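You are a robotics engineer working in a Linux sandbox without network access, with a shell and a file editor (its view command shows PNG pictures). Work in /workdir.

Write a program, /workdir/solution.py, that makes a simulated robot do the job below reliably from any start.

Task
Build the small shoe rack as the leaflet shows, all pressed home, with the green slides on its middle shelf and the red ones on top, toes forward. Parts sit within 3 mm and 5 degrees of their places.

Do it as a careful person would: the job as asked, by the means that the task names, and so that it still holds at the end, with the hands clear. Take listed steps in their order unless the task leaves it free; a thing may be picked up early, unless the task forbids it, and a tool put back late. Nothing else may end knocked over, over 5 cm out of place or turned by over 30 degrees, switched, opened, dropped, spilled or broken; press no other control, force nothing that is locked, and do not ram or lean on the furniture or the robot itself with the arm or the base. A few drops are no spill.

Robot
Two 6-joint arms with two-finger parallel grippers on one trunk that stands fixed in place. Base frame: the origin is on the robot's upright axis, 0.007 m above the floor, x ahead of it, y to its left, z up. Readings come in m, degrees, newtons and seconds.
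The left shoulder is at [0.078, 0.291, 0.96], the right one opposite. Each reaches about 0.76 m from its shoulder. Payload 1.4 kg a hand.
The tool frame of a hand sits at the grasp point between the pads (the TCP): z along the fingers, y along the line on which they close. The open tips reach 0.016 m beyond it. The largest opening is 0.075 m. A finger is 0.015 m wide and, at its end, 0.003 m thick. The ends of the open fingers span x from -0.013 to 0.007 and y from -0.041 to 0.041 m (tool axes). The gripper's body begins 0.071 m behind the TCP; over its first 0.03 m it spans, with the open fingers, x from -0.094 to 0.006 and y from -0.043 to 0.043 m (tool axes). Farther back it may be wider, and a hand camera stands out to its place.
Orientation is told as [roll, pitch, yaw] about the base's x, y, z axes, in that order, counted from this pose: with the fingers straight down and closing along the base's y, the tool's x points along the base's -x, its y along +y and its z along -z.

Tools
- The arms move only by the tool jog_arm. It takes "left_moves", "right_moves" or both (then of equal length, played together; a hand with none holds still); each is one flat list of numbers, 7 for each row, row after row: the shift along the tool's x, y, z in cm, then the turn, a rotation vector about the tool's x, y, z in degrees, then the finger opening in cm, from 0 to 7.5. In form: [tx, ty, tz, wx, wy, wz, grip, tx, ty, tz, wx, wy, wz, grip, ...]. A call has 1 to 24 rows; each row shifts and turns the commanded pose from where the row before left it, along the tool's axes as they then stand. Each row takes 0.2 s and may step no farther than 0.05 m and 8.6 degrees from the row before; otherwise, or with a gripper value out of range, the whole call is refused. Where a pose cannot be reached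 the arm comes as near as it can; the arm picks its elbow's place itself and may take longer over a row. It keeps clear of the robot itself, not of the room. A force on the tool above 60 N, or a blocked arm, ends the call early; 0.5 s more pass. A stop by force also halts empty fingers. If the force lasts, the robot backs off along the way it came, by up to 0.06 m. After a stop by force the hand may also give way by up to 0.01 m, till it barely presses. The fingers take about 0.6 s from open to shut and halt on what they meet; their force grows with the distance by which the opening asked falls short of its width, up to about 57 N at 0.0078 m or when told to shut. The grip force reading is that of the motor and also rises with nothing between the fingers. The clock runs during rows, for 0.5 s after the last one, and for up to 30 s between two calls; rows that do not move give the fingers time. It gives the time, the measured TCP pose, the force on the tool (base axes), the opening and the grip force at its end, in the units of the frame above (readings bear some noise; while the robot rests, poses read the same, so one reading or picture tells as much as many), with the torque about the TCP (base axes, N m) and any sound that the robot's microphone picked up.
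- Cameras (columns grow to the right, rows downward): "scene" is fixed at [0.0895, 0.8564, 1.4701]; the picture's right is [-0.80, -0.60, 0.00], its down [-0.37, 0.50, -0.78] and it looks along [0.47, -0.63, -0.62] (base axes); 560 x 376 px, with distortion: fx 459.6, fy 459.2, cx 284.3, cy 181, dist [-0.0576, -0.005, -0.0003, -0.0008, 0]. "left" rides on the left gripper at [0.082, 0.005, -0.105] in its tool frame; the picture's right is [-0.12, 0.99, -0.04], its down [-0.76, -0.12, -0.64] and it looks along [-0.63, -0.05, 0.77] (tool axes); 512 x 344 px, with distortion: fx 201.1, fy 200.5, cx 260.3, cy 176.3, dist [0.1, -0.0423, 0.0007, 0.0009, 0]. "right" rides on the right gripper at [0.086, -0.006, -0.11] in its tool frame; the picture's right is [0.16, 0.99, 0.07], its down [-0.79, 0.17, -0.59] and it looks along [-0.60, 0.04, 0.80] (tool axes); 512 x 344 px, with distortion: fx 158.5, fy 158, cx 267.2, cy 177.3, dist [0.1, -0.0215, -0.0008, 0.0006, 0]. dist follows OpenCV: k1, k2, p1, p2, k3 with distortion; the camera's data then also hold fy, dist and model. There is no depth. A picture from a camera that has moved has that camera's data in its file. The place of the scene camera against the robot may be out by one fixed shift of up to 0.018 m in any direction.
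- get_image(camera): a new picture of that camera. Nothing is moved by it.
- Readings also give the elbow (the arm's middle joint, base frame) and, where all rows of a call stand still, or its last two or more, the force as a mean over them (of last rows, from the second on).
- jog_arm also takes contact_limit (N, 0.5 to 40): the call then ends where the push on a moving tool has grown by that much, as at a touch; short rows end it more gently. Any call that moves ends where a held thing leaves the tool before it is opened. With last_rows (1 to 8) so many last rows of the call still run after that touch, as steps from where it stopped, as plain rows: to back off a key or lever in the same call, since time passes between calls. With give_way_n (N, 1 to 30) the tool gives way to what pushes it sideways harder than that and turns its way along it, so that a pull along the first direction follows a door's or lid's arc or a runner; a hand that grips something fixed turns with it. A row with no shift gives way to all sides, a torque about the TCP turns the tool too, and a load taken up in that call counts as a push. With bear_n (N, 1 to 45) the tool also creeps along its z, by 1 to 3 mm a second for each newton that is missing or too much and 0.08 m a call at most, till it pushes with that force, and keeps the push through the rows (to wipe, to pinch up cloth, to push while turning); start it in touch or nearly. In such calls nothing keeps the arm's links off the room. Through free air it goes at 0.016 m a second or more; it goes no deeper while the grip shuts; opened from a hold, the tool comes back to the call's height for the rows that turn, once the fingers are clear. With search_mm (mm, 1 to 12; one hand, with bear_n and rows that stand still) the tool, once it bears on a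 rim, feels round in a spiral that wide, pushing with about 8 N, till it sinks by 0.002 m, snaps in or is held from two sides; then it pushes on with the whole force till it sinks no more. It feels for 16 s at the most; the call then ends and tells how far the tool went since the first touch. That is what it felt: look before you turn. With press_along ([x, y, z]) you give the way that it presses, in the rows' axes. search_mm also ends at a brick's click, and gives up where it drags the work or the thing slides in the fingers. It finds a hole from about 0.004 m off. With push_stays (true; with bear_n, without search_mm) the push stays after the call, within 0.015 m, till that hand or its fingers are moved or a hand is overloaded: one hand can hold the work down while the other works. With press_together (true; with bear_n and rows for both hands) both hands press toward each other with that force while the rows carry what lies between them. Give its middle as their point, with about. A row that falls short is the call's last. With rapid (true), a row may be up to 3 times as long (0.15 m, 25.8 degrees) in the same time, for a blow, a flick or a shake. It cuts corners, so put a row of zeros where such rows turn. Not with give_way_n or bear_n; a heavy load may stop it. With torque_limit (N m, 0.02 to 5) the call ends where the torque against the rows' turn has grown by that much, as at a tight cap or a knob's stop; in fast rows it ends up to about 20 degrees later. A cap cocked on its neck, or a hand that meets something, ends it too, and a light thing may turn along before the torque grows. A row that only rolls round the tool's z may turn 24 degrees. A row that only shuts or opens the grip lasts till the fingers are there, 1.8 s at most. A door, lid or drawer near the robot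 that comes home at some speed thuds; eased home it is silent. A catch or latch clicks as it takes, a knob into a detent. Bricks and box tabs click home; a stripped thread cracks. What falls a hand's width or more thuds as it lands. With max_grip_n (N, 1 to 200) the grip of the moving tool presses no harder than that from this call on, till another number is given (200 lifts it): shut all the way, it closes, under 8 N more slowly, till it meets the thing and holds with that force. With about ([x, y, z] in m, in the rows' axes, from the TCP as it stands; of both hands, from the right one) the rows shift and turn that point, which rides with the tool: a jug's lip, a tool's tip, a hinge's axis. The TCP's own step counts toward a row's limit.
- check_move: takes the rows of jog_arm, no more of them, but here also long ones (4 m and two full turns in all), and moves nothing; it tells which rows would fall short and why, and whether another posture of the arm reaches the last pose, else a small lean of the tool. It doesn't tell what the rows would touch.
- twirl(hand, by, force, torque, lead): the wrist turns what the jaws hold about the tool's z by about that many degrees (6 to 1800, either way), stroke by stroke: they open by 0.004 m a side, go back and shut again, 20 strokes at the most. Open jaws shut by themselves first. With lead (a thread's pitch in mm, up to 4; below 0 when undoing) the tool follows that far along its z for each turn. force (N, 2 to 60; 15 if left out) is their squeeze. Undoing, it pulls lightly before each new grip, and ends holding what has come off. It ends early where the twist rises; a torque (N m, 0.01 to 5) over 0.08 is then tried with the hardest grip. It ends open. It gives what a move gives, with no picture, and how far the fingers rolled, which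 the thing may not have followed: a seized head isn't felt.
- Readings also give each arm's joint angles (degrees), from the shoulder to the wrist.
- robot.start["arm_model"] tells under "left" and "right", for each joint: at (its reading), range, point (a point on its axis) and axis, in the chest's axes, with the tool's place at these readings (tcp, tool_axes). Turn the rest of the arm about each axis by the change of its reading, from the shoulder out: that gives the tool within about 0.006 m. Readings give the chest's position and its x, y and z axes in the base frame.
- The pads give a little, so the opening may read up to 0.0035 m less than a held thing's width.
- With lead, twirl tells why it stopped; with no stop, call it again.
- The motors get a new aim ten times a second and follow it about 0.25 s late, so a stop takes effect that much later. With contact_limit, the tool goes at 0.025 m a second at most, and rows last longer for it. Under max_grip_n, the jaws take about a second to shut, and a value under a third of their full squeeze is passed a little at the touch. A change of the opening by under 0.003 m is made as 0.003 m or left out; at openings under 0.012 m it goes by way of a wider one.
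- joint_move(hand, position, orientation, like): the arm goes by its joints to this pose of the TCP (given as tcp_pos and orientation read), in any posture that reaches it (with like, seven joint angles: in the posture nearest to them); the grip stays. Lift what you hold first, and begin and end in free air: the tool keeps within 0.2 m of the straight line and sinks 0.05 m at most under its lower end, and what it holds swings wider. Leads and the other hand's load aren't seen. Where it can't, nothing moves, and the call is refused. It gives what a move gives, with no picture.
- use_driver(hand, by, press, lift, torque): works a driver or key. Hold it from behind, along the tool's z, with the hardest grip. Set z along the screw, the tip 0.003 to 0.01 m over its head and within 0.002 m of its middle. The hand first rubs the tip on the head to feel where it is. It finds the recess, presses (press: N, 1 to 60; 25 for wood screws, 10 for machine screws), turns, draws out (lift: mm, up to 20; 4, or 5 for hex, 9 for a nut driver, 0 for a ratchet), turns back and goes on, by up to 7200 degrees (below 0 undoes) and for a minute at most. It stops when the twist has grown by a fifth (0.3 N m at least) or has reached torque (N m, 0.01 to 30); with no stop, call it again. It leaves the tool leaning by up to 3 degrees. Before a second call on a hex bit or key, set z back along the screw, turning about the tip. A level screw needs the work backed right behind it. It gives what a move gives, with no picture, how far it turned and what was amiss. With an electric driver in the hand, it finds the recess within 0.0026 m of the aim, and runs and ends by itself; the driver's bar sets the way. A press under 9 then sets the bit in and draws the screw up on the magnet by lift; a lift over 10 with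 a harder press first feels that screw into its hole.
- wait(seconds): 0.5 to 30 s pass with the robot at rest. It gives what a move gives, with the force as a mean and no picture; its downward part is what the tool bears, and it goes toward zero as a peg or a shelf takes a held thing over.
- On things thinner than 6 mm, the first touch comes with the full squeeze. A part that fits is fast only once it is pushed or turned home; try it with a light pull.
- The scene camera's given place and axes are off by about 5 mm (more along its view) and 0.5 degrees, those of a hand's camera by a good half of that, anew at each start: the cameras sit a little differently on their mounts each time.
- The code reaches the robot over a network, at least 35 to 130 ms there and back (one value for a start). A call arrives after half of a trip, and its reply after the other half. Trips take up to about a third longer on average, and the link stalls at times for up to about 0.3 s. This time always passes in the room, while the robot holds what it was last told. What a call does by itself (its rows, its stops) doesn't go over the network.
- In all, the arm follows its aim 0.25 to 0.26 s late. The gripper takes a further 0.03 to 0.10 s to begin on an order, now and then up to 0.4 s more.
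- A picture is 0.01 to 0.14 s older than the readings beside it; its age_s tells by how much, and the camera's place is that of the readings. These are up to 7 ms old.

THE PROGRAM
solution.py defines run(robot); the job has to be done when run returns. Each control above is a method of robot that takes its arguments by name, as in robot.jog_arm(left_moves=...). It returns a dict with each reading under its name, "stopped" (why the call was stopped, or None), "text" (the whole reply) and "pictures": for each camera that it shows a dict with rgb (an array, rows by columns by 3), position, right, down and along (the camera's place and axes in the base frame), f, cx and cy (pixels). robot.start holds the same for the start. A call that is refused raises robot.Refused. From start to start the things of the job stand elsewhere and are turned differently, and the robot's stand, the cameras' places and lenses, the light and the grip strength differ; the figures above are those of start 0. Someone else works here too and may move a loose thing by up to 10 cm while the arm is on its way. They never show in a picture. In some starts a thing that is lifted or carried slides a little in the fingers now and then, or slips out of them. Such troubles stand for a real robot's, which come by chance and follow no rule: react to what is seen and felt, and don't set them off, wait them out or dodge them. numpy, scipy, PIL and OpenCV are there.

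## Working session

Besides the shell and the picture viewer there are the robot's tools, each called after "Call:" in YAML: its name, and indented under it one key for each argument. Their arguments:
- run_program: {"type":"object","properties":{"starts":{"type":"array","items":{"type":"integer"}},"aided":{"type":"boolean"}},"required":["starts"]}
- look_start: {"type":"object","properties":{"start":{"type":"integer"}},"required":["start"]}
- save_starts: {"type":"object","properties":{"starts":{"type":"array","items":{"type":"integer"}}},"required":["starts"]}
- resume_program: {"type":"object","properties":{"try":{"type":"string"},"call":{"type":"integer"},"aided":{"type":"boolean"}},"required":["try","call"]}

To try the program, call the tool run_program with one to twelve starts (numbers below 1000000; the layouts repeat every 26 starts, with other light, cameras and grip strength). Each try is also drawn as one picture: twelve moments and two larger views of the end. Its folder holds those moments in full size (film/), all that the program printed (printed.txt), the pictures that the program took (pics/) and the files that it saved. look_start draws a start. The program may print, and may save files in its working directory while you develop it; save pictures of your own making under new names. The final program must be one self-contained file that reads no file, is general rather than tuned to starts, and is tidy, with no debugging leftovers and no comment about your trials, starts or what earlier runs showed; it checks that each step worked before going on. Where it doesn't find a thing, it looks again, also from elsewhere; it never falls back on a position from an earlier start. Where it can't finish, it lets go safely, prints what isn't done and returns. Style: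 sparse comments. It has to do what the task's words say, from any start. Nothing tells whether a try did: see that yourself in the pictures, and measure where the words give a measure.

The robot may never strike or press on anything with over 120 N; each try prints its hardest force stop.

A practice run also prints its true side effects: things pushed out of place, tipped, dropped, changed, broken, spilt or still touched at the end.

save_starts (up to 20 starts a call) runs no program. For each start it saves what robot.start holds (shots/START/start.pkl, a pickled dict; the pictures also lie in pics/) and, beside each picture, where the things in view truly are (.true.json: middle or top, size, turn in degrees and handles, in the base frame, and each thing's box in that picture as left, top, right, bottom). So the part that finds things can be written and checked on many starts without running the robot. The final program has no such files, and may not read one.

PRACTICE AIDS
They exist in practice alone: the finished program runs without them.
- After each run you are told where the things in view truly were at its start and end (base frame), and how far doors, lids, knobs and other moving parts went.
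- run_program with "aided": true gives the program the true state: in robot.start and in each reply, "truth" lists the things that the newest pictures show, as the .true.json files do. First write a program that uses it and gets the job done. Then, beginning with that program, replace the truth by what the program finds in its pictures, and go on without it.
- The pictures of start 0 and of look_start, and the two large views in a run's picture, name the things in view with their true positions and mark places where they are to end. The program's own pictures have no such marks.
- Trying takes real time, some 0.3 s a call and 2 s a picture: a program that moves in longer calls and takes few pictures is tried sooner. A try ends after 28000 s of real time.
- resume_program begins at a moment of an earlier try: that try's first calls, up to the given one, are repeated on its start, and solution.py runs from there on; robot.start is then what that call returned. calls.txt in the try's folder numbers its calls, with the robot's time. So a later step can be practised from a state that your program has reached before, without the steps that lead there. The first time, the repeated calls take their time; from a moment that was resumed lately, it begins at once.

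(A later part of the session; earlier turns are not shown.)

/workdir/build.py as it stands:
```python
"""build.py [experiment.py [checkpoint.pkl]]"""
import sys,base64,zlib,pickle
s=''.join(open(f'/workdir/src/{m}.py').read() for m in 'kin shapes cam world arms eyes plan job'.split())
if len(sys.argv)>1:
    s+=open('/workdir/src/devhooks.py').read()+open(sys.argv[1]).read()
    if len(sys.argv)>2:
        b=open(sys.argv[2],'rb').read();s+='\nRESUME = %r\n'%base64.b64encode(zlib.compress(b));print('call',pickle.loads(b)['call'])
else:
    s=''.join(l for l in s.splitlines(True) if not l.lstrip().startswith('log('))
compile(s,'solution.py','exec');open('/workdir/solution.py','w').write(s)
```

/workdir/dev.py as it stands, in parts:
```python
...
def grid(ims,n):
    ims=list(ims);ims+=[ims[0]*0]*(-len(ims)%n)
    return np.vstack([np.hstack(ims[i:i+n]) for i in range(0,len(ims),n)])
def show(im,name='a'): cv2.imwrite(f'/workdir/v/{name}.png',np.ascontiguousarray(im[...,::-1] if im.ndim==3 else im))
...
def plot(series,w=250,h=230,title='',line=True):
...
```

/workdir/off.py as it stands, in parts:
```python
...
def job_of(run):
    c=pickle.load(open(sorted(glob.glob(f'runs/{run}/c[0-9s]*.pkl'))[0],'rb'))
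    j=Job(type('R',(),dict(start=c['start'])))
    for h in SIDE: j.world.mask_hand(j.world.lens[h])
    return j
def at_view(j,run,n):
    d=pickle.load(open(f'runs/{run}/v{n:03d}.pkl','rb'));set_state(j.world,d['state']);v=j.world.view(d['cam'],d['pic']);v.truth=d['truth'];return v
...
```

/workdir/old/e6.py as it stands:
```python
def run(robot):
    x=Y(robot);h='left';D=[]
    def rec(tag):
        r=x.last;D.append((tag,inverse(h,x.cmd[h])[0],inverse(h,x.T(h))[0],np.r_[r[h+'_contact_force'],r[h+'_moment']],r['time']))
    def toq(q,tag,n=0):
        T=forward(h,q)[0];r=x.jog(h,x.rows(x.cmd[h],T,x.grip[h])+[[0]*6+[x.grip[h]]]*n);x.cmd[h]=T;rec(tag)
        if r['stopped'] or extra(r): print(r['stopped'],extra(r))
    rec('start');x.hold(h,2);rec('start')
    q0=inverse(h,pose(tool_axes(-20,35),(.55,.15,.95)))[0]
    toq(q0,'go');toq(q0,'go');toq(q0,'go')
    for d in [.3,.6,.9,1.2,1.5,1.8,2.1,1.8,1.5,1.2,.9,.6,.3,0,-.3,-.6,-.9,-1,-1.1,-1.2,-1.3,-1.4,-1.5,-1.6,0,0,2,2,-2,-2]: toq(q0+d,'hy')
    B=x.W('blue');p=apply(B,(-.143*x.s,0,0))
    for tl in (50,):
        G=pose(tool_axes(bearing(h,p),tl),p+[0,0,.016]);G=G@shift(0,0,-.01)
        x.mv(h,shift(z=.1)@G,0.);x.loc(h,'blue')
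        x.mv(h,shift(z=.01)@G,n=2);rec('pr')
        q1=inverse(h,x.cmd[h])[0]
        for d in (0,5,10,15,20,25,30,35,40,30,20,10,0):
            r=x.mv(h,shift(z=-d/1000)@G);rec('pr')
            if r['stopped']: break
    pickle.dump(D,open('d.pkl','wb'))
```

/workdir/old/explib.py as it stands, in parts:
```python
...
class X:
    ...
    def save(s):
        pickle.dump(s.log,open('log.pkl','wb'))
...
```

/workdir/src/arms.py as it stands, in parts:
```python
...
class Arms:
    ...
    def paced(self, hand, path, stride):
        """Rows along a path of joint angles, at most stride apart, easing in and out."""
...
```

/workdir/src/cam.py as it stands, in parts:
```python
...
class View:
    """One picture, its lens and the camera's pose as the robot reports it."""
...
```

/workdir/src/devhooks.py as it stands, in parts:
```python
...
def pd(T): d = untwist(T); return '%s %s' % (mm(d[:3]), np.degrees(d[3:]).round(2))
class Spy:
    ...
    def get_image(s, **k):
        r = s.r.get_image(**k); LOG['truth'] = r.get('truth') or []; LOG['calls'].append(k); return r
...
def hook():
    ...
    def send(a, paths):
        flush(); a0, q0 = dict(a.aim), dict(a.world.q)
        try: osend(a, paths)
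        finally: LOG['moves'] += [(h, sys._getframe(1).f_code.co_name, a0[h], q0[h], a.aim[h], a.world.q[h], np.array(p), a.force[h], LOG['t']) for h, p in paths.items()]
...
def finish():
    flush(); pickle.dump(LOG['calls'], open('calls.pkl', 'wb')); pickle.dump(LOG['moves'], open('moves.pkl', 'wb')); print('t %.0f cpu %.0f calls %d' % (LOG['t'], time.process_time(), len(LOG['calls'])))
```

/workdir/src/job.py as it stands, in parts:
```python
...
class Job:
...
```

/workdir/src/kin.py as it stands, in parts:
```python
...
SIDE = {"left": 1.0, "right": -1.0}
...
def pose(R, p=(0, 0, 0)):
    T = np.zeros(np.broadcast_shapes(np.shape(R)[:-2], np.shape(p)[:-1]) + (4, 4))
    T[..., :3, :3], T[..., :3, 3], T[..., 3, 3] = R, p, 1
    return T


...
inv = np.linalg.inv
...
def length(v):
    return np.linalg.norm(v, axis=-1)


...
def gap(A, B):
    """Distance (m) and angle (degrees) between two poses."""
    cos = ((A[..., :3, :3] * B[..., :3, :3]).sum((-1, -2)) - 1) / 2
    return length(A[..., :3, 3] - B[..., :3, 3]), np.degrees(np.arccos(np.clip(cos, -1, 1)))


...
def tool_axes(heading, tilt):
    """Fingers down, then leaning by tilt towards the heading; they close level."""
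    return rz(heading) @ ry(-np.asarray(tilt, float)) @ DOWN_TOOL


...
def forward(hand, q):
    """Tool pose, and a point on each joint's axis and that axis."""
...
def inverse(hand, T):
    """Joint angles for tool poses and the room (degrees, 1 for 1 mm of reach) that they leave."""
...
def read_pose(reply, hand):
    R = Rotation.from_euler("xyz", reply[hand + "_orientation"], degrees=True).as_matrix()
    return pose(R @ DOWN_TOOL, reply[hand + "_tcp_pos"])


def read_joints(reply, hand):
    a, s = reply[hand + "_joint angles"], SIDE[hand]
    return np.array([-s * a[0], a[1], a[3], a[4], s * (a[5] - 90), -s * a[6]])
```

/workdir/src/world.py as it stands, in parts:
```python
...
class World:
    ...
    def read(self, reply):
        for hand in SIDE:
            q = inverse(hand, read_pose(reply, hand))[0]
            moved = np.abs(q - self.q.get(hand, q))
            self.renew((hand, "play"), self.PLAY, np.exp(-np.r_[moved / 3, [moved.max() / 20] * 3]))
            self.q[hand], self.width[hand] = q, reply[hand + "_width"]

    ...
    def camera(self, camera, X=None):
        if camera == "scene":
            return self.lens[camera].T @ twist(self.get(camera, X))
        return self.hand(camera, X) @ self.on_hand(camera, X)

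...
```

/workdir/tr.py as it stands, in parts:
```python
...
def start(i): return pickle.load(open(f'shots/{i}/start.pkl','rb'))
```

View /workdir/v/a.png

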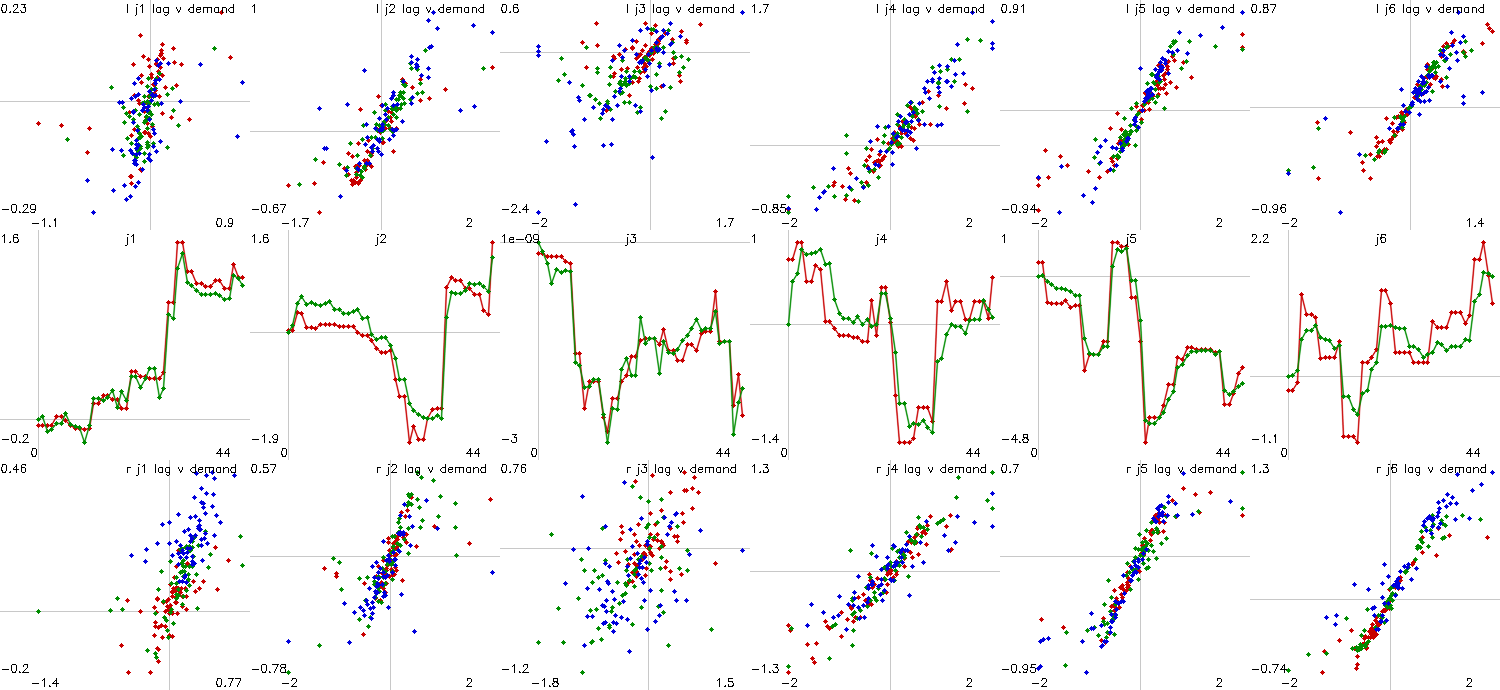

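```bash
cd /workdir && cat > t1.py <<'E'
exec(open('off.py').read())
np.set_printoptions(precision=2)
M=pickle.load(open('runs/013_start4/moves.pkl','rb'))
ims=[]
for h in SIDE:
    m=[x for x in M if x[0]==h and np.abs(x[4]-x[2]).max()<6]
    a0,q0,a1,q1=[np.array([x[k] for x in m]) for k in (2,3,4,5)];n=np.array([len(x[6]) for x in m]);seg=np.arange(len(m))*3//len(m)
    X=np.c_[a1-a0,a0-q0,np.eye(3)[seg]];Y=q1-q0
    B=np.linalg.lstsq(X,Y,rcond=None)[0];print(h);print(B[:12].T);R=Y-X@B;print(R.std(0));print(np.corrcoef(R.T)[1:4])
    P0,P1,A0,A1=[forward(h,q)[0][:,:3,3]*1000 for q in (q0,q1,a0,a1)]
    print('still',(P1-P0)[n==2].std(0),'resid',((forward(h,q1+R)[0][:,:3,3]*1000)-P1).std(0),'lag',(A1-P1).std(0))
    for j in range(3): ims.append(plot([(np.arange(60),(A1-P1[0])[:60,j]),(np.arange(60),(P1-P1[0])[:60,j])],w=500,title='xyz'[j]))
    for j in range(3): ims.append(plot([(np.arange(len(m)),(a1-q1)[:,j])],w=500,title='lag j%d'%(j+1)))
show(grid(ims,3))
C=pickle.load(open('runs/013_start4/calls.pkl','rb'));print({k:v for k,v in C[5].items() if 'right' not in k})
E
python t1.py
```

```text
left
[[ 0.9  -0.01  0.   -0.01  0.01  0.    0.41 -0.02  0.01  0.   -0.03 -0.02]
 [ 0.18  0.69 -0.03 -0.04 -0.02  0.01 -0.04  0.31 -0.02 -0.01 -0.01  0.04]
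 [-0.39  0.16  0.97  0.15  0.03 -0.08  0.2   0.03  0.4  -0.02 -0.   -0.07]
 [ 0.23 -0.05 -0.08  0.54 -0.01  0.02 -0.32 -0.06  0.08  0.47 -0.1  -0.  ]
 [ 0.02  0.03 -0.02  0.    0.65  0.06 -0.1   0.03 -0.   -0.02  0.4   0.01]
 [ 0.07  0.01  0.02 -0.03  0.01  0.54 -0.12 -0.05 -0.08 -0.04 -0.04  0.44]]
[0.07 0.15 0.31 0.21 0.18 0.16]
[[ 0.11  1.   -0.73  0.44 -0.01  0.18]
 [-0.17 -0.73  1.   -0.56  0.04 -0.15]
 [ 0.1   0.44 -0.56  1.   -0.05  0.27]]
still [0.52 0.35 0.42] resid [0.84 0.57 1.13] lag [1.44 1.21 2.04]
right
[[ 0.86 -0.   -0.01 -0.01  0.    0.    0.34 -0.01 -0.   -0.01  0.   -0.01]
 [-0.06  0.76 -0.08 -0.04 -0.03  0.    0.11  0.42  0.   -0.   -0.07  0.  ]
 [ 0.2   0.03  0.99  0.1   0.05 -0.02  0.14 -0.01  0.46 -0.02  0.11 -0.  ]
 [-0.13 -0.02 -0.05  0.52 -0.05  0.01 -0.3   0.02  0.08  0.46 -0.04 -0.03]
 [ 0.01  0.03  0.03  0.01  0.6  -0.02  0.09  0.12  0.02  0.    0.29  0.  ]
 [ 0.   -0.02  0.02 -0.01 -0.02  0.53  0.19  0.09 -0.01 -0.07  0.01  0.24]]
[0.06 0.13 0.28 0.2  0.14 0.14]
[[-0.06  1.   -0.71  0.45  0.1  -0.17]
 [-0.01 -0.71  1.   -0.6  -0.01  0.15]
 [ 0.02  0.45 -0.6   1.    0.   -0.11]]
still [0.44 0.31 0.37] resid [0.75 0.52 1.08] lag [1.54 1.24 2.09]
{'stopped': None, 'time': 6.6, 'left_tcp_pos': [0.4134, 0.2017, 0.9979], 'left_orientation': [-0.3, -9.8, -20.8], 'left_contact_force': [-1.6, 0.7, -0.5], 'left_moment': [-0.01, 0.0, 0.03], 'left_width': 0.075, 'left_grasp_force': 0.1, 'left_joint angles': [15.6, 22.3, 0.0, 72.9, 75.1, 88.8, -5.1], 'left_elbow': [0.176, 0.2681, 1.2042], "left joints allow a turn about the tool's z of": [110.0, -130.0], 'chest position': [0.0003, 0.0001, 0.96], 'chest axes': [[1.0, 0.0, 0.0], [0.0, 1.0, 0.0], [0.0, 0.0, 1.0]]}
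```

View /workdir/v/a.png

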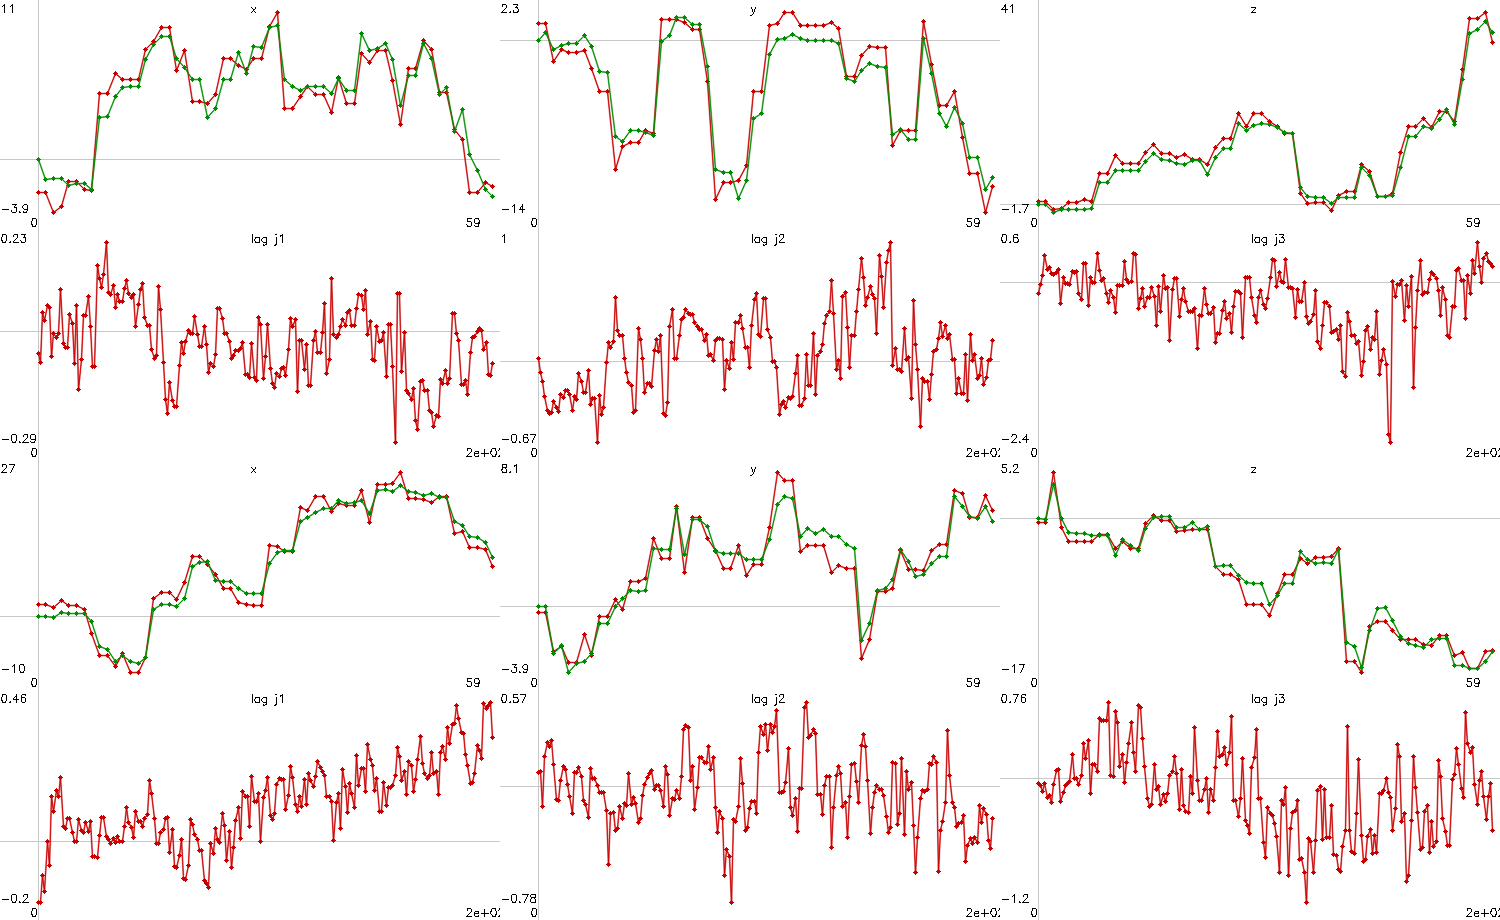

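```bash
cd /workdir && cat > t1.py <<'E'
exec(open('off.py').read())
np.set_printoptions(precision=3)
M=pickle.load(open('runs/013_start4/moves.pkl','rb'));C=pickle.load(open('runs/013_start4/calls.pkl','rb'))
print(np.array([c['chest position'] for c in C]).std(0)*1000)
ims=[]
for h in SIDE:
    print('ik - joints',np.array([inverse(h,read_pose(c,h))[0]-read_joints(c,h) for c in C]).std(0))
    print('pos - fk',np.array([read_pose(c,h)[:3,3]-forward(h,read_joints(c,h))[0][:3,3] for c in C]).std(0)*1000)
    m=[x for x in M if x[0]==h]
    a0,q0,a1,q1=[np.array([x[k] for x in m]) for k in (2,3,4,5)];n=np.array([len(x[6]) for x in m])
    k=np.flatnonzero(n==2)
    for r in (1,3,6): print(r,np.sqrt(((q1-q0)[k[n[k-1]==r]]**2).mean(0)))
    for j in range(6): ims.append(plot([(((a1-a0))[k[n[k-1]==r]-1,j],(q1-q0)[k[n[k-1]==r],j]) for r in (1,3,6)],title=f'still v prev j{j+1}',line=False))
    for j in range(6): ims.append(plot([((a0-q0)[k,j],(q1-q0)[k,j])],title=f'still v lag j{j+1}',line=False))
show(grid(ims,6))
E
python t1.py; grep -n "hold\|still\|wait" old/e5.py old/e6.py | head -20
```

```text
[0.007 0.    0.   ]
ik - joints [0.033 0.057 0.1   0.08  0.048 0.046]
pos - fk [0.186 0.27  0.3  ]
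1 [0.028 0.079 0.175 0.216 0.105 0.072]
3 [0.055 0.08  0.112 0.083 0.176 0.075]
6 [0.052 0.034 0.173 0.091 0.016 0.049]
ik - joints [0.033 0.055 0.094 0.079 0.045 0.05 ]
pos - fk [0.186 0.269 0.316]
1 [0.042 0.085 0.14  0.179 0.093 0.112]
3 [0.037 0.085 0.108 0.115 0.107 0.033]
6 [0.038 0.043 0.082 0.108 0.058 0.043]
old/e5.py:13:        x.hold(h,1,0)
old/e5.py:20:        x.hold(h,3,bear_n=(3,5,8,8)[k],search_mm=5,press_along=x.down(h));x.see(h);x.near('short',hole)
old/e5.py:24:        x.hold(h,1,4.0)
old/e5.py:33:    x.hold(h,1,0);x.see(h);x.near('cream',C[:3,3])
old/e6.py:8:    rec('start');x.hold(h,2);rec('start')
```

View /workdir/v/a.png

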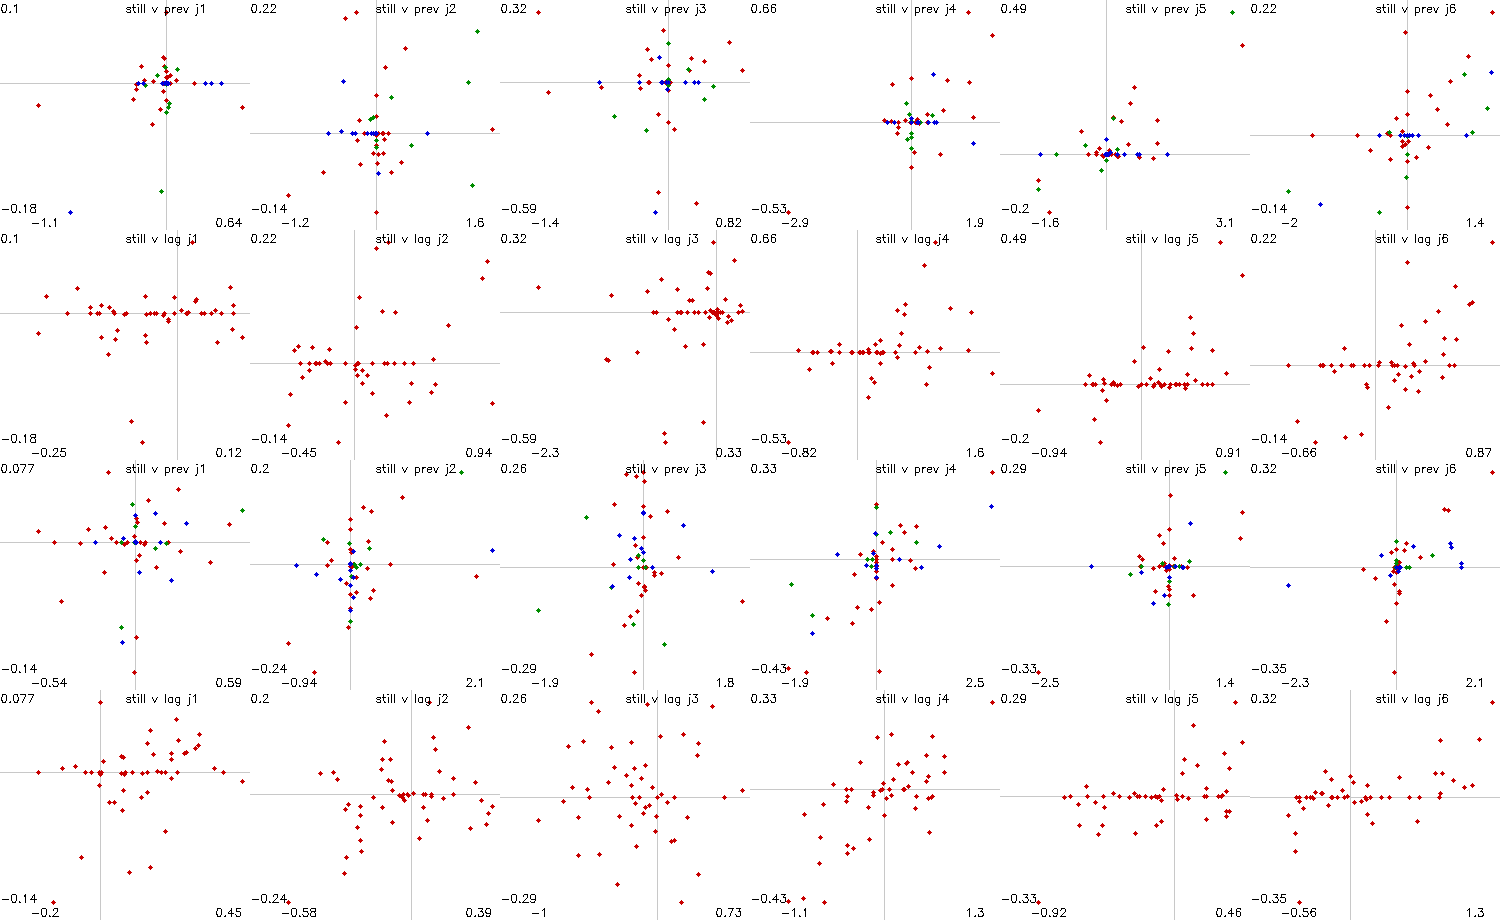

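```bash
cd /workdir && cat > t1.py <<'E'
exec(open('off.py').read())
np.set_printoptions(precision=2)
M=pickle.load(open('runs/013_start4/moves.pkl','rb'))
for h in SIDE:
    m=[x for x in M if x[0]==h and len(x[6])==2];d,a=gap(*[forward(h,np.array([x[k] for x in m]))[0] for k in (3,5)]);o=np.argsort(d);print((d==0).sum(),(d[o]*1000)[d[o]>0],a[o][d[o]>0][:10])
run='012_start16';j=job_of(run);w=j.world
for n in range(13,60):
    v=at_view(j,run,n)
    if v.camera!='scene': print(v.camera[0],pd(inv(forward(v.camera,w.q[v.camera])[0])@v.T@inv(w.mount[v.camera])),end='; ' if n%2 else '\n')
d=pickle.load(open(f'runs/{run}/v{n:03d}.pkl','rb'));print({k:x for k,x in d['pic'].items() if k!='rgb'})
E
python t1.py
```

```text
17 [0.   0.1  0.1  0.1  0.1  0.14 0.14 0.14 0.14 0.22 0.22 0.22 0.22 0.24 0.33 0.41 0.42 0.44 0.51 0.57 0.58 0.62 0.65 0.95 1.06 1.14 1.31 1.39 1.48 1.62 1.66 1.71 1.82
 2.34] [0.1  0.1  0.   0.   0.   0.12 0.   0.1  0.   0.  ]
6 [0.   0.1  0.1  0.1  0.1  0.1  0.1  0.1  0.1  0.1  0.14 0.14 0.2  0.2  0.22 0.24 0.28 0.3  0.33 0.33 0.36 0.4  0.41 0.41 0.44 0.46 0.51 0.58 0.6  0.65 0.67 0.71 0.73
 0.78 0.92 0.97 0.97 1.06 1.07 1.08 1.12 1.12 1.22 1.66 2.01] [0.1  0.   0.08 0.06 0.   0.   0.   0.   0.   0.  ]
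l [ 0.  -0.2  0.4] [-0.04 -0.01 -0.15]; l [-0.7 -0.6  0.3] [ 0.13 -0.1  -0.06]; l [ 0.8 -0.   0.9] [ 0.12 -0.03  0.01]; l [-1.9 -0.7  0.6] [ 0.13 -0.47 -0.16]; r [ 0.4  0.1 -0.2] [-0.06 -0.07 -0.04]
l [-0.1  0.1  0.5] [ 0.06 -0.02  0.01]; r [ 0.4  0.1 -0.2] [-0.06 -0.07 -0.04]
l [-0.2 -0.2  0.1] [ 0.06 -0.02 -0.05]; r [ 0.4  0.1 -0.2] [-0.06 -0.07 -0.03]
r [-0.2 -0.3  0.1] [ 0.06 -0.11 -0.01]; r [-0.3 -0.3  0. ] [ 0.12 -0.11 -0.06]; r [0.6 0.5 0. ] [0.04 0.05 0.08]; r [-1.8 -0.1  0.6] [ 0.1  -0.48  0.02]; l [ 0.2 -0.3  0.2] [ 0.05 -0.04 -0.06]
r [ 1.4 -0.3  0.8] [-0.03  0.18  0.08]; l [ 0.1 -0.2  0.2] [ 0.05 -0.04 -0.06]
r [ 0.  -0.3  0.3] [ 0.04 -0.02  0.08]; l [ 0.1 -0.4  0.2] [ 0.05 -0.04 -0.06]
r [-0.1 -0.1  0. ] [-0.   -0.05 -0.06]; l [ 0.1 -0.4  0.2] [ 0.05 -0.04 -0.06]
r [0.1 0.1 0. ] [ 0.01 -0.05 -0.05]; l [ 0.1 -0.3  0.2] [ 0.05 -0.04 -0.06]
r [ 0.3  0.3 -0.2] [ 0.07 -0.06  0.04]; l [ 0.1 -0.3  0.2] [ 0.05 -0.04 -0.06]
r [2.2 0.3 1. ] [-0.09  0.36  0.01]; l [-0.  -0.2  0.2] [ 0.05 -0.04 -0.06]
r [-0.1  0.1  0.2] [ 0.01 -0.04 -0.01]; l [-0.  -0.2  0.2] [ 0.06 -0.04 -0.06]
l [-0.4  0.1  0.1] [ 0.02  0.   -0.05]; l [-0.4  0.   0.2] [ 0.06 -0.16 -0.04]; l [0.2 0.4 0.2] [0.02 0.07 0.02]; l [-0.4 -0.1  0.8] [ 0.1  -0.12 -0.05]; r [0.2 0.1 0. ] [ 0.   -0.01 -0.  ]
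l [ 0.9 -0.1 -0.1] [0.11 0.16 0.03]; r [0.2 0.1 0. ] [ 0.   -0.01 -0.  ]
l [-0.2  0.2  0.3] [-0.   -0.02 -0.01]; r [0.2 0.1 0. ] [ 0.   -0.01 -0.  ]
l [-0.4  0.3  0.2] [ 0.05 -0.01 -0.07]; {'position': array([0.38, 0.16, 0.99]), 'right': array([ 0.45,  0.89, -0.01]), 'down': array([ 0.57, -0.28,  0.77]), 'along': array([ 0.68, -0.35, -0.64]), 'f': 169.0, 'cx': 240.6, 'cy': 178.3, 'fy': 168.4, 'dist': array([ 0.09, -0.01,  0.  ,  0.  ,  0.  ]), 'model': 'radial', 'age_s': 0.088}
```

```bash
cd /workdir && cat > x2.py <<'E'
def run(robot):
    job = Job(robot); a = job.arms; w = job.world; h = 'left'; D = []
    a.send({h: a.paced(h, [inverse(h, pose(tool_axes(-20, 25), (.5, .2, 1.0)))[0]], .045)}); a.send({h: [a.aim[h]] * 8})
    for d, rows in (([0, .9, 0, 0, 0, 0], 1), ([0] * 6, 1), ([0, 0, .6, 0, 0, 0], 1), ([0, 0, 0, 2, 0, 0], 1), ([0, -1.5, .5, -2, 0, 0], 4)):
        q0 = w.q[h]; a.send({h: np.linspace(a.aim[h], a.aim[h] + d, rows + 1)[1:]}); S = [w.q[h] - q0]
        for k in range(12): S.append(inverse(h, View(h, robot.get_image(camera=h)['pictures'][h]).T @ inv(w.mount[h]))[0] - q0)
        for k in range(4): a.send({h: [a.aim[h]]}); S.append(w.q[h] - q0)
        for k in range(2): w.read(robot.wait(seconds=.5)); S.append(w.q[h] - q0)
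        D.append(S)
    np.save('d.npy', D)
E
python build.py x2.py
```

```text
(no output)
```

Call:
run_program:
  starts: [16]
  aided: true

```text
start 16: the program ran to its end; ended at 44 s after 97 calls; force stops 0; side effects: none; picture: runs/014_start16/film.png
truly, at the start (base frame, m): small blue shelf middle [0.502, -0.034, 0.773], turned -99.0 degrees; small green slide middle [0.371, 0.358, 0.783], turned -164.0 degrees; small green slide middle [0.377, -0.418, 0.783], turned -160.0 degrees; small red slide middle [0.514, 0.371, 0.783], turned -170.0 degrees; small red slide middle [0.513, -0.41, 0.783], turned -175.0 degrees; small cream shelf middle [0.454, 0.208, 0.773], turned 177.0 degrees; small pink shelf middle [0.442, -0.291, 0.773], turned -177.0 degrees; short tube middle [0.338, -0.153, 0.824], turned 118.0 degrees; short tube middle [0.293, -0.147, 0.824], turned 150.0 degrees; short tube middle [0.347, -0.088, 0.824], turned 60.0 degrees; short tube middle [0.303, -0.082, 0.824], turned 57.0 degrees; short tube middle [0.356, -0.023, 0.824], turned 167.0 degrees; short tube middle [0.312, -0.016, 0.824], turned -151.0 degrees; short tube middle [0.366, 0.042, 0.824], turned -37.0 degrees; short tube middle [0.321, 0.049, 0.824], turned 80.0 degrees; tube block middle [0.33, -0.052, 0.771], turned 82.0 degrees
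truly, at the end (base frame, m): small blue shelf middle [0.502, -0.034, 0.773], turned -99.0 degrees; small green slide middle [0.371, 0.358, 0.783], turned -164.0 degrees; small green slide middle [0.377, -0.418, 0.783], turned -160.0 degrees; small red slide middle [0.514, 0.371, 0.783], turned -170.0 degrees; small red slide middle [0.513, -0.41, 0.783], turned -175.0 degrees; small cream shelf middle [0.454, 0.208, 0.773], turned 177.0 degrees; small pink shelf middle [0.442, -0.291, 0.773], turned -177.0 degrees; short tube middle [0.338, -0.153, 0.824], turned 118.0 degrees; short tube middle [0.293, -0.147, 0.824], turned 150.0 degrees; short tube middle [0.347, -0.088, 0.824], turned 60.0 degrees; short tube middle [0.303, -0.082, 0.824], turned 57.0 degrees; short tube middle [0.356, -0.023, 0.824], turned 167.0 degrees; short tube middle [0.312, -0.016, 0.824], turned -151.0 degrees; short tube middle [0.366, 0.042, 0.824], turned -37.0 degrees; short tube middle [0.321, 0.049, 0.824], turned 80.0 degrees; tube block middle [0.33, -0.052, 0.771], turned 82.0 degrees
```

```bash
cd /workdir && cat > t1.py <<'E'
exec(open('off.py').read())
D=np.load('runs/014_start16/d.npy')
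show(grid([plot([(np.arange(len(S)),S[:,j]) for j in range(6)],w=300,h=300) for S in D],5))
E
python t1.py; sed -n 3,8p runs/014_start16/calls.txt
```

```text
3 4.9 s jog_arm
4 5.0 s get_image
5 5.2 s get_image
6 5.3 s get_image
7 5.4 s get_image
8 5.5 s get_image
```

View /workdir/v/a.png

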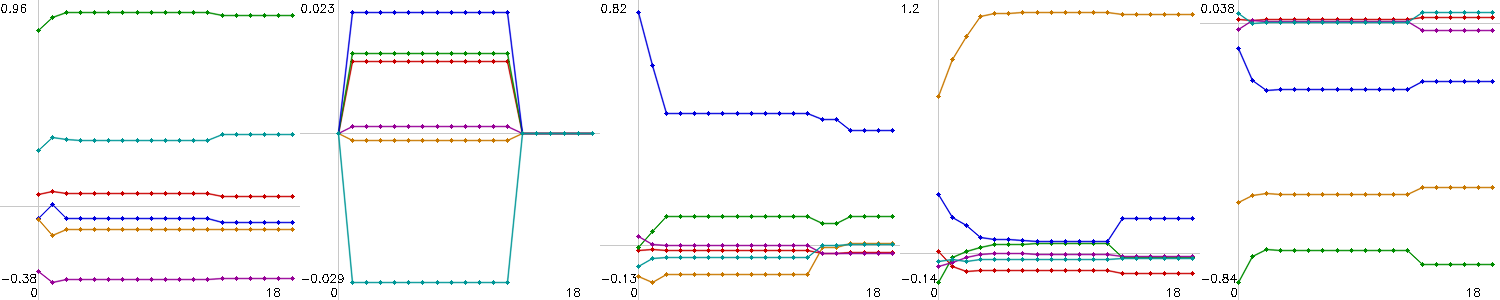

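```bash
cd /workdir && cat > x2.py <<'E'
def run(robot):
    hook(); robot = Spy(robot); job = Job(robot); a = job.arms; w = job.world; rng = np.random.default_rng(int(1e4 * robot.start['left_tcp_pos'][0]))
    for k, (x, y, z, hd, tl) in enumerate([(.42, .2, 1.0, -20, 12), (.6, .22, 1.02, -15, 48), (.45, .2, 1.03, -80, 42)]):
        a.send({h: a.paced(h, [inverse(h, pose(tool_axes(SIDE[h] * hd, tl), (x, SIDE[h] * y, z)))[0]], .045) for h in SIDE}); a.send({h: [a.aim[h]] * 2 for h in SIDE})
        base = dict(a.aim)
        for n in range(72):
            P = {}
            for h in SIDE:
                size = (.02, .1, .3, .8)[(n // 3) % 4]
                d = rng.normal(0, 1, 6) * size * [.4, 1, .8, 1.4, 1.2, 1] - .2 * (a.aim[h] - base[h]) * (size > .5)
                rows = (1, 4)[(n // 12) % 2]
                P[h] = np.vstack([np.linspace(a.aim[h], a.aim[h] + d, rows + 1)[1:]] + [a.aim[h] + d] * 2)
            a.send(P)
    finish()
E
python build.py x2.py
```

```text
(no output)
```

Call:
run_program:
  starts: [4]
  aided: true

```text
start 4: the program ran to its end; ended at 331 s after 222 calls; force stops 0; side effects: none; picture: runs/015_start4/film.png
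truly, at the start (base frame, m): small blue shelf middle [0.597, 0.027, 0.772], turned -93.0 degrees; small green slide middle [0.497, 0.421, 0.782], turned 20.0 degrees; small green slide middle [0.583, -0.37, 0.782], turned -26.0 degrees; small red slide middle [0.436, -0.361, 0.782], turned -15.0 degrees; small red slide middle [0.668, 0.406, 0.782], turned -171.0 degrees; small cream shelf middle [0.533, -0.21, 0.772], turned -3.0 degrees; small pink shelf middle [0.592, 0.272, 0.772], turned -176.0 degrees; short tube middle [0.45, -0.081, 0.827], turned -48.0 degrees; short tube middle [0.402, -0.076, 0.827], turned 36.0 degrees; short tube middle [0.456, -0.011, 0.827], turned 125.0 degrees; short tube middle [0.408, -0.006, 0.827], turned -21.0 degrees; short tube middle [0.463, 0.059, 0.827], turned 8.0 degrees; short tube middle [0.415, 0.063, 0.827], turned -116.0 degrees; short tube middle [0.47, 0.129, 0.827], turned 24.0 degrees; short tube middle [0.422, 0.133, 0.827], turned -103.0 degrees; tube block middle [0.436, 0.026, 0.77], turned 85.0 degrees
truly, at the end (base frame, m): small blue shelf middle [0.597, 0.027, 0.772], turned -93.0 degrees; small green slide middle [0.497, 0.421, 0.782], turned 20.0 degrees; small green slide middle [0.583, -0.37, 0.782], turned -26.0 degrees; small red slide middle [0.668, 0.406, 0.782], turned -171.0 degrees; small cream shelf middle [0.533, -0.21, 0.772], turned -3.0 degrees; small pink shelf middle [0.592, 0.272, 0.772], turned -176.0 degrees; short tube middle [0.45, -0.081, 0.827], turned -48.0 degrees; short tube middle [0.402, -0.076, 0.827], turned 36.0 degrees; short tube middle [0.456, -0.011, 0.827], turned 125.0 degrees; short tube middle [0.408, -0.006, 0.827], turned -21.0 degrees; short tube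 middle [0.463, 0.059, 0.827], turned 8.0 degrees; short tube middle [0.415, 0.063, 0.827], turned -116.0 degrees; short tube middle [0.47, 0.129, 0.827], turned 24.0 degrees; short tube middle [0.422, 0.133, 0.827], turned -103.0 degrees; tube block middle [0.436, 0.026, 0.77], turned 85.0 degrees; rack board middle [0.538, 0.03, 0.751], turned -93.0 degrees
t 331 cpu 1 calls 222
```

```bash
cd /workdir && cat > t1.py <<'E'
exec(open('off.py').read())
np.set_printoptions(precision=3)
M=pickle.load(open('runs/015_start4/moves.pkl','rb'))
ims=[]
for h in SIDE:
    m=[x for x in M if x[0]==h and len(x[6]) in (3,6) and np.abs(x[4]-x[2]).max()<6];assert len(m)==216
    a0,q0,a1,q1=[np.array([x[k] for x in m]) for k in (2,3,4,5)];i=np.arange(216);seg=i//72;sz=(i//3)%4;rows=(i//12)%2
    for j in range(6): ims.append(plot([((a1-q0)[rows==s,j].clip(-2,2),(a1-q1)[rows==s,j]) for s in range(2)],title=f'{h[0]} j{j+1} lag v demand',line=False))
    P0,P1=[forward(h,q)[0][:,:3,3]*1000 for q in (q0,q1)]
    for r in (0,1):
        for s in (0,1): k=(sz==s)&(rows==r);print(h,r,s,(q1-q0)[k].std(0),(P1-P0)[k].std(0))
        print('j1 err by size',[((q1-q0)-(a1-a0))[(sz==s)&(rows==r),0].std().round(3) for s in range(4)])
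    if h=='left':
        for j in range(6): ims.append(plot([(np.arange(36),(a1-q1[0])[:36,j]),(np.arange(36),(q1-q1[0])[:36,j])],title=f'j{j+1}'))
show(grid(ims,6))
E
python t1.py
```

```text
left 0 0 [0.011 0.002 0.041 0.019 0.024 0.012] [0.191 0.033 0.325]
left 0 1 [0.08  0.15  0.321 0.205 0.103 0.089] [0.836 0.492 1.069]
j1 err by size [np.float64(0.013), np.float64(0.072), np.float64(0.089), np.float64(0.104)]
left 1 0 [0.055 0.07  0.119 0.065 0.044 0.103] [0.361 0.322 0.32 ]
left 1 1 [0.068 0.156 0.301 0.133 0.152 0.061] [0.755 0.423 0.981]
j1 err by size [np.float64(0.055), np.float64(0.054), np.float64(0.099), np.float64(0.08)]
right 0 0 [0.026 0.047 0.083 0.051 0.011 0.011] [0.246 0.184 0.251]
right 0 1 [0.089 0.123 0.24  0.264 0.071 0.123] [0.745 0.646 0.892]
j1 err by size [np.float64(0.025), np.float64(0.078), np.float64(0.071), np.float64(0.12)]
right 1 0 [0.03  0.07  0.137 0.073 0.041 0.041] [0.438 0.202 0.277]
right 1 1 [0.081 0.081 0.295 0.242 0.134 0.052] [0.631 0.486 0.941]
j1 err by size [np.float64(0.029), np.float64(0.074), np.float64(0.101), np.float64(0.105)]
```

View /workdir/v/a.png

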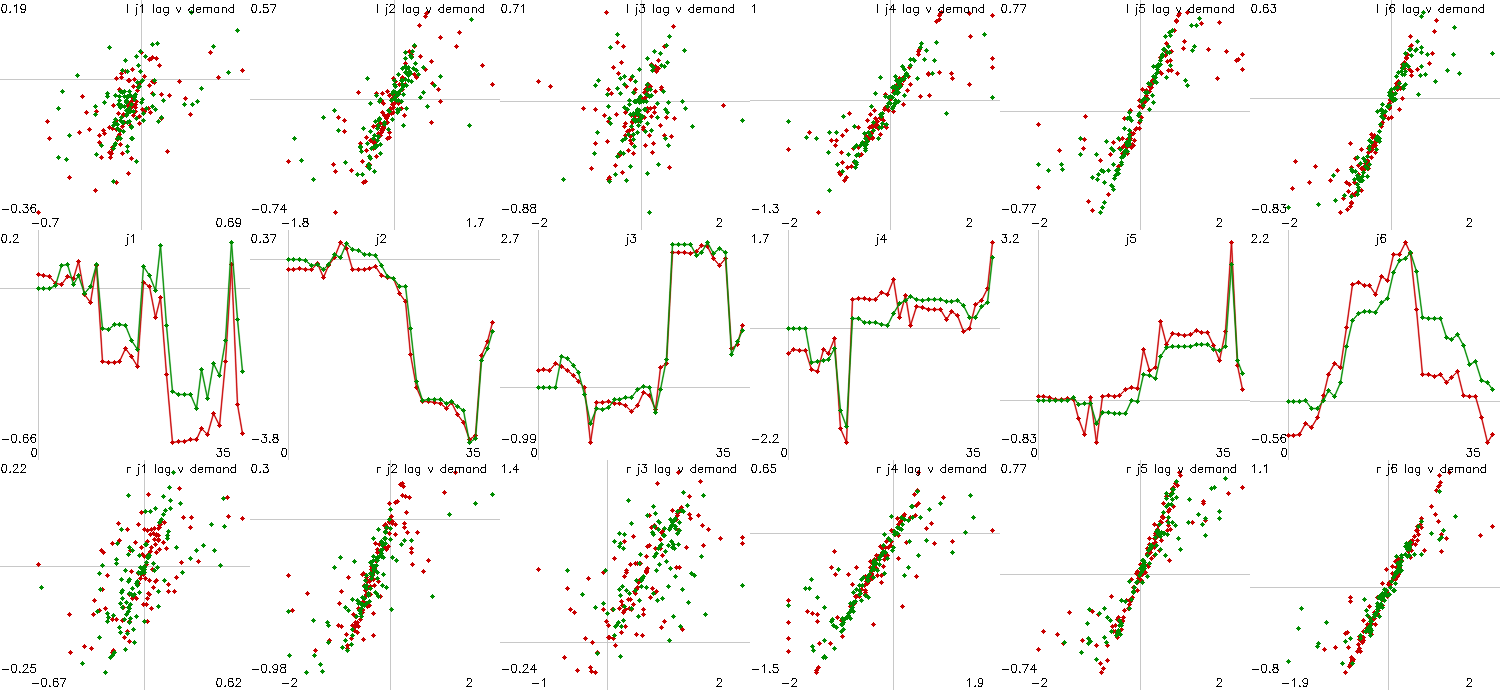

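```bash
cd /workdir && cat > t1.py <<'E'
exec(open('off.py').read())
np.set_printoptions(precision=2)
M=pickle.load(open('runs/015_start4/moves.pkl','rb'))
ims=[]
for h in SIDE:
    m=[x for x in M if x[0]==h and len(x[6]) in (3,6) and np.abs(x[4]-x[2]).max()<6];assert len(m)==216
    a0,q0,a1,q1=[np.array([x[k] for x in m]) for k in (2,3,4,5)];i=np.arange(216);seg=i//72;sz=(i//3)%4;rows=(i//12)%2
    P0,P1,A0,A1=[forward(h,q)[0][:,:3,3]*1000 for q in (q0,q1,a0,a1)]
    k=sz<2
    ims.append(plot([(length(A1-A0)[k&(rows==r)],length(P1-P0)[k&(rows==r)]) for r in (0,1)],line=False,w=300))
    ims.append(plot([((a1-a0)[k&(rows==r),0],(q1-q0)[k&(rows==r),0]) for r in (0,1)],line=False,w=300))
    ims.append(plot([((q1-q0)[k&(rows==r),1],(q1-q0)[k&(rows==r),2]) for r in (0,1)],line=False,w=300))
    ims.append(plot([((q1-q0)[k&(rows==r),3],(q1-q0)[k&(rows==r),1:3].sum(1)) for r in (0,1)],line=False,w=300))
    if h=='left':
        for n in np.flatnonzero(k)[:24]: print(rows[n],(A1-A0)[n],(P1-P0)[n],(q1-q0)[n])
show(grid(ims,4))
E
python t1.py
```

```text
0 [-0.11  0.1  -0.02] [-0.   0.1  0. ] [ 0.01 -0.01  0.01 -0.   -0.    0.01]
0 [-0.32  0.05 -0.13] [0. 0. 0.] [0. 0. 0. 0. 0. 0.]
0 [ 0.05 -0.1  -0.01] [0. 0. 0.] [0. 0. 0. 0. 0. 0.]
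0 [-0.41 -0.06 -0.51] [0.  0.1 0. ] [ 0.01 -0.01  0.01 -0.   -0.    0.01]
0 [ 1.68 -0.54  0.38] [ 0.8  0.3 -1.8] [ 0.09 -0.11  0.57 -0.66  0.01 -0.11]
0 [ 0.64  0.2  -0.43] [ 0.1 -0.   0. ] [ 0.    0.02 -0.03  0.01 -0.    0.  ]
1 [-0.05  0.07  0.01] [-0.1 -0.  -0. ] [-0.01 -0.02  0.03 -0.01 -0.02  0.09]
1 [ 0.04 -0.11  0.11] [-0.2  0.2 -0.2] [ 0.02 -0.07  0.14 -0.07 -0.    0.02]
1 [ 0.07  0.05 -0.09] [0. 0. 0.] [0. 0. 0. 0. 0. 0.]
1 [0.38 0.54 0.  ] [-0.1  0.   0. ] [-0.   -0.02  0.03 -0.01  0.   -0.  ]
1 [-0.32  0.15  1.46] [0.1 0.4 1.2] [-0.06 -0.2   0.01 -0.04  0.25  0.13]
1 [-0.31 -0.3  -0.24] [-0.7 -0.1  0.8] [-0.04 -0.24  0.15 -0.01 -0.02  0.06]
0 [ 0.16 -0.1   0.02] [-0.  -0.1  0. ] [-0.01  0.01 -0.01  0.    0.   -0.01]
0 [-0.03 -0.1   0.12] [0. 0. 0.] [0. 0. 0. 0. 0. 0.]
0 [0.09 0.16 0.15] [0. 0. 0.] [0. 0. 0. 0. 0. 0.]
0 [ 0.64 -0.06  0.51] [ 0.6 -0.7  1.3] [-0.06 -0.07 -0.21 -0.03  0.02 -0.26]
0 [-0.84  0.5  -1.18] [ 0.1  1.1 -0.5] [ 0.17  0.04  0.06 -0.    0.02 -0.03]
0 [ 0.08 -0.11  1.54] [-1.  -0.5 -0.2] [-0.13 -0.11  0.19  0.02 -0.    0.07]
1 [-0.04  0.07 -0.07] [-0.6 -0.4  0.2] [-0.09 -0.11  0.1   0.01 -0.    0.01]
1 [ 0.07 -0.01 -0.08] [0. 0. 0.] [0. 0. 0. 0. 0. 0.]
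1 [0.07 0.02 0.21] [ 0.1 -0.2 -0.5] [-0.03  0.12 -0.05  0.03  0.01 -0.03]
1 [0.05 0.44 0.11] [0.  0.4 0.2] [ 0.06 -0.02 -0.02  0.04  0.01 -0.04]
1 [-0.89 -0.41  0.03] [-0.5 -0.4 -1. ] [-0.09  0.08  0.12 -0.    0.02  0.01]
1 [-0.23  0.54 -0.34] [-0.6  0.6 -0.4] [ 0.15  0.13 -0.09  0.27 -0.16 -0.05]
```

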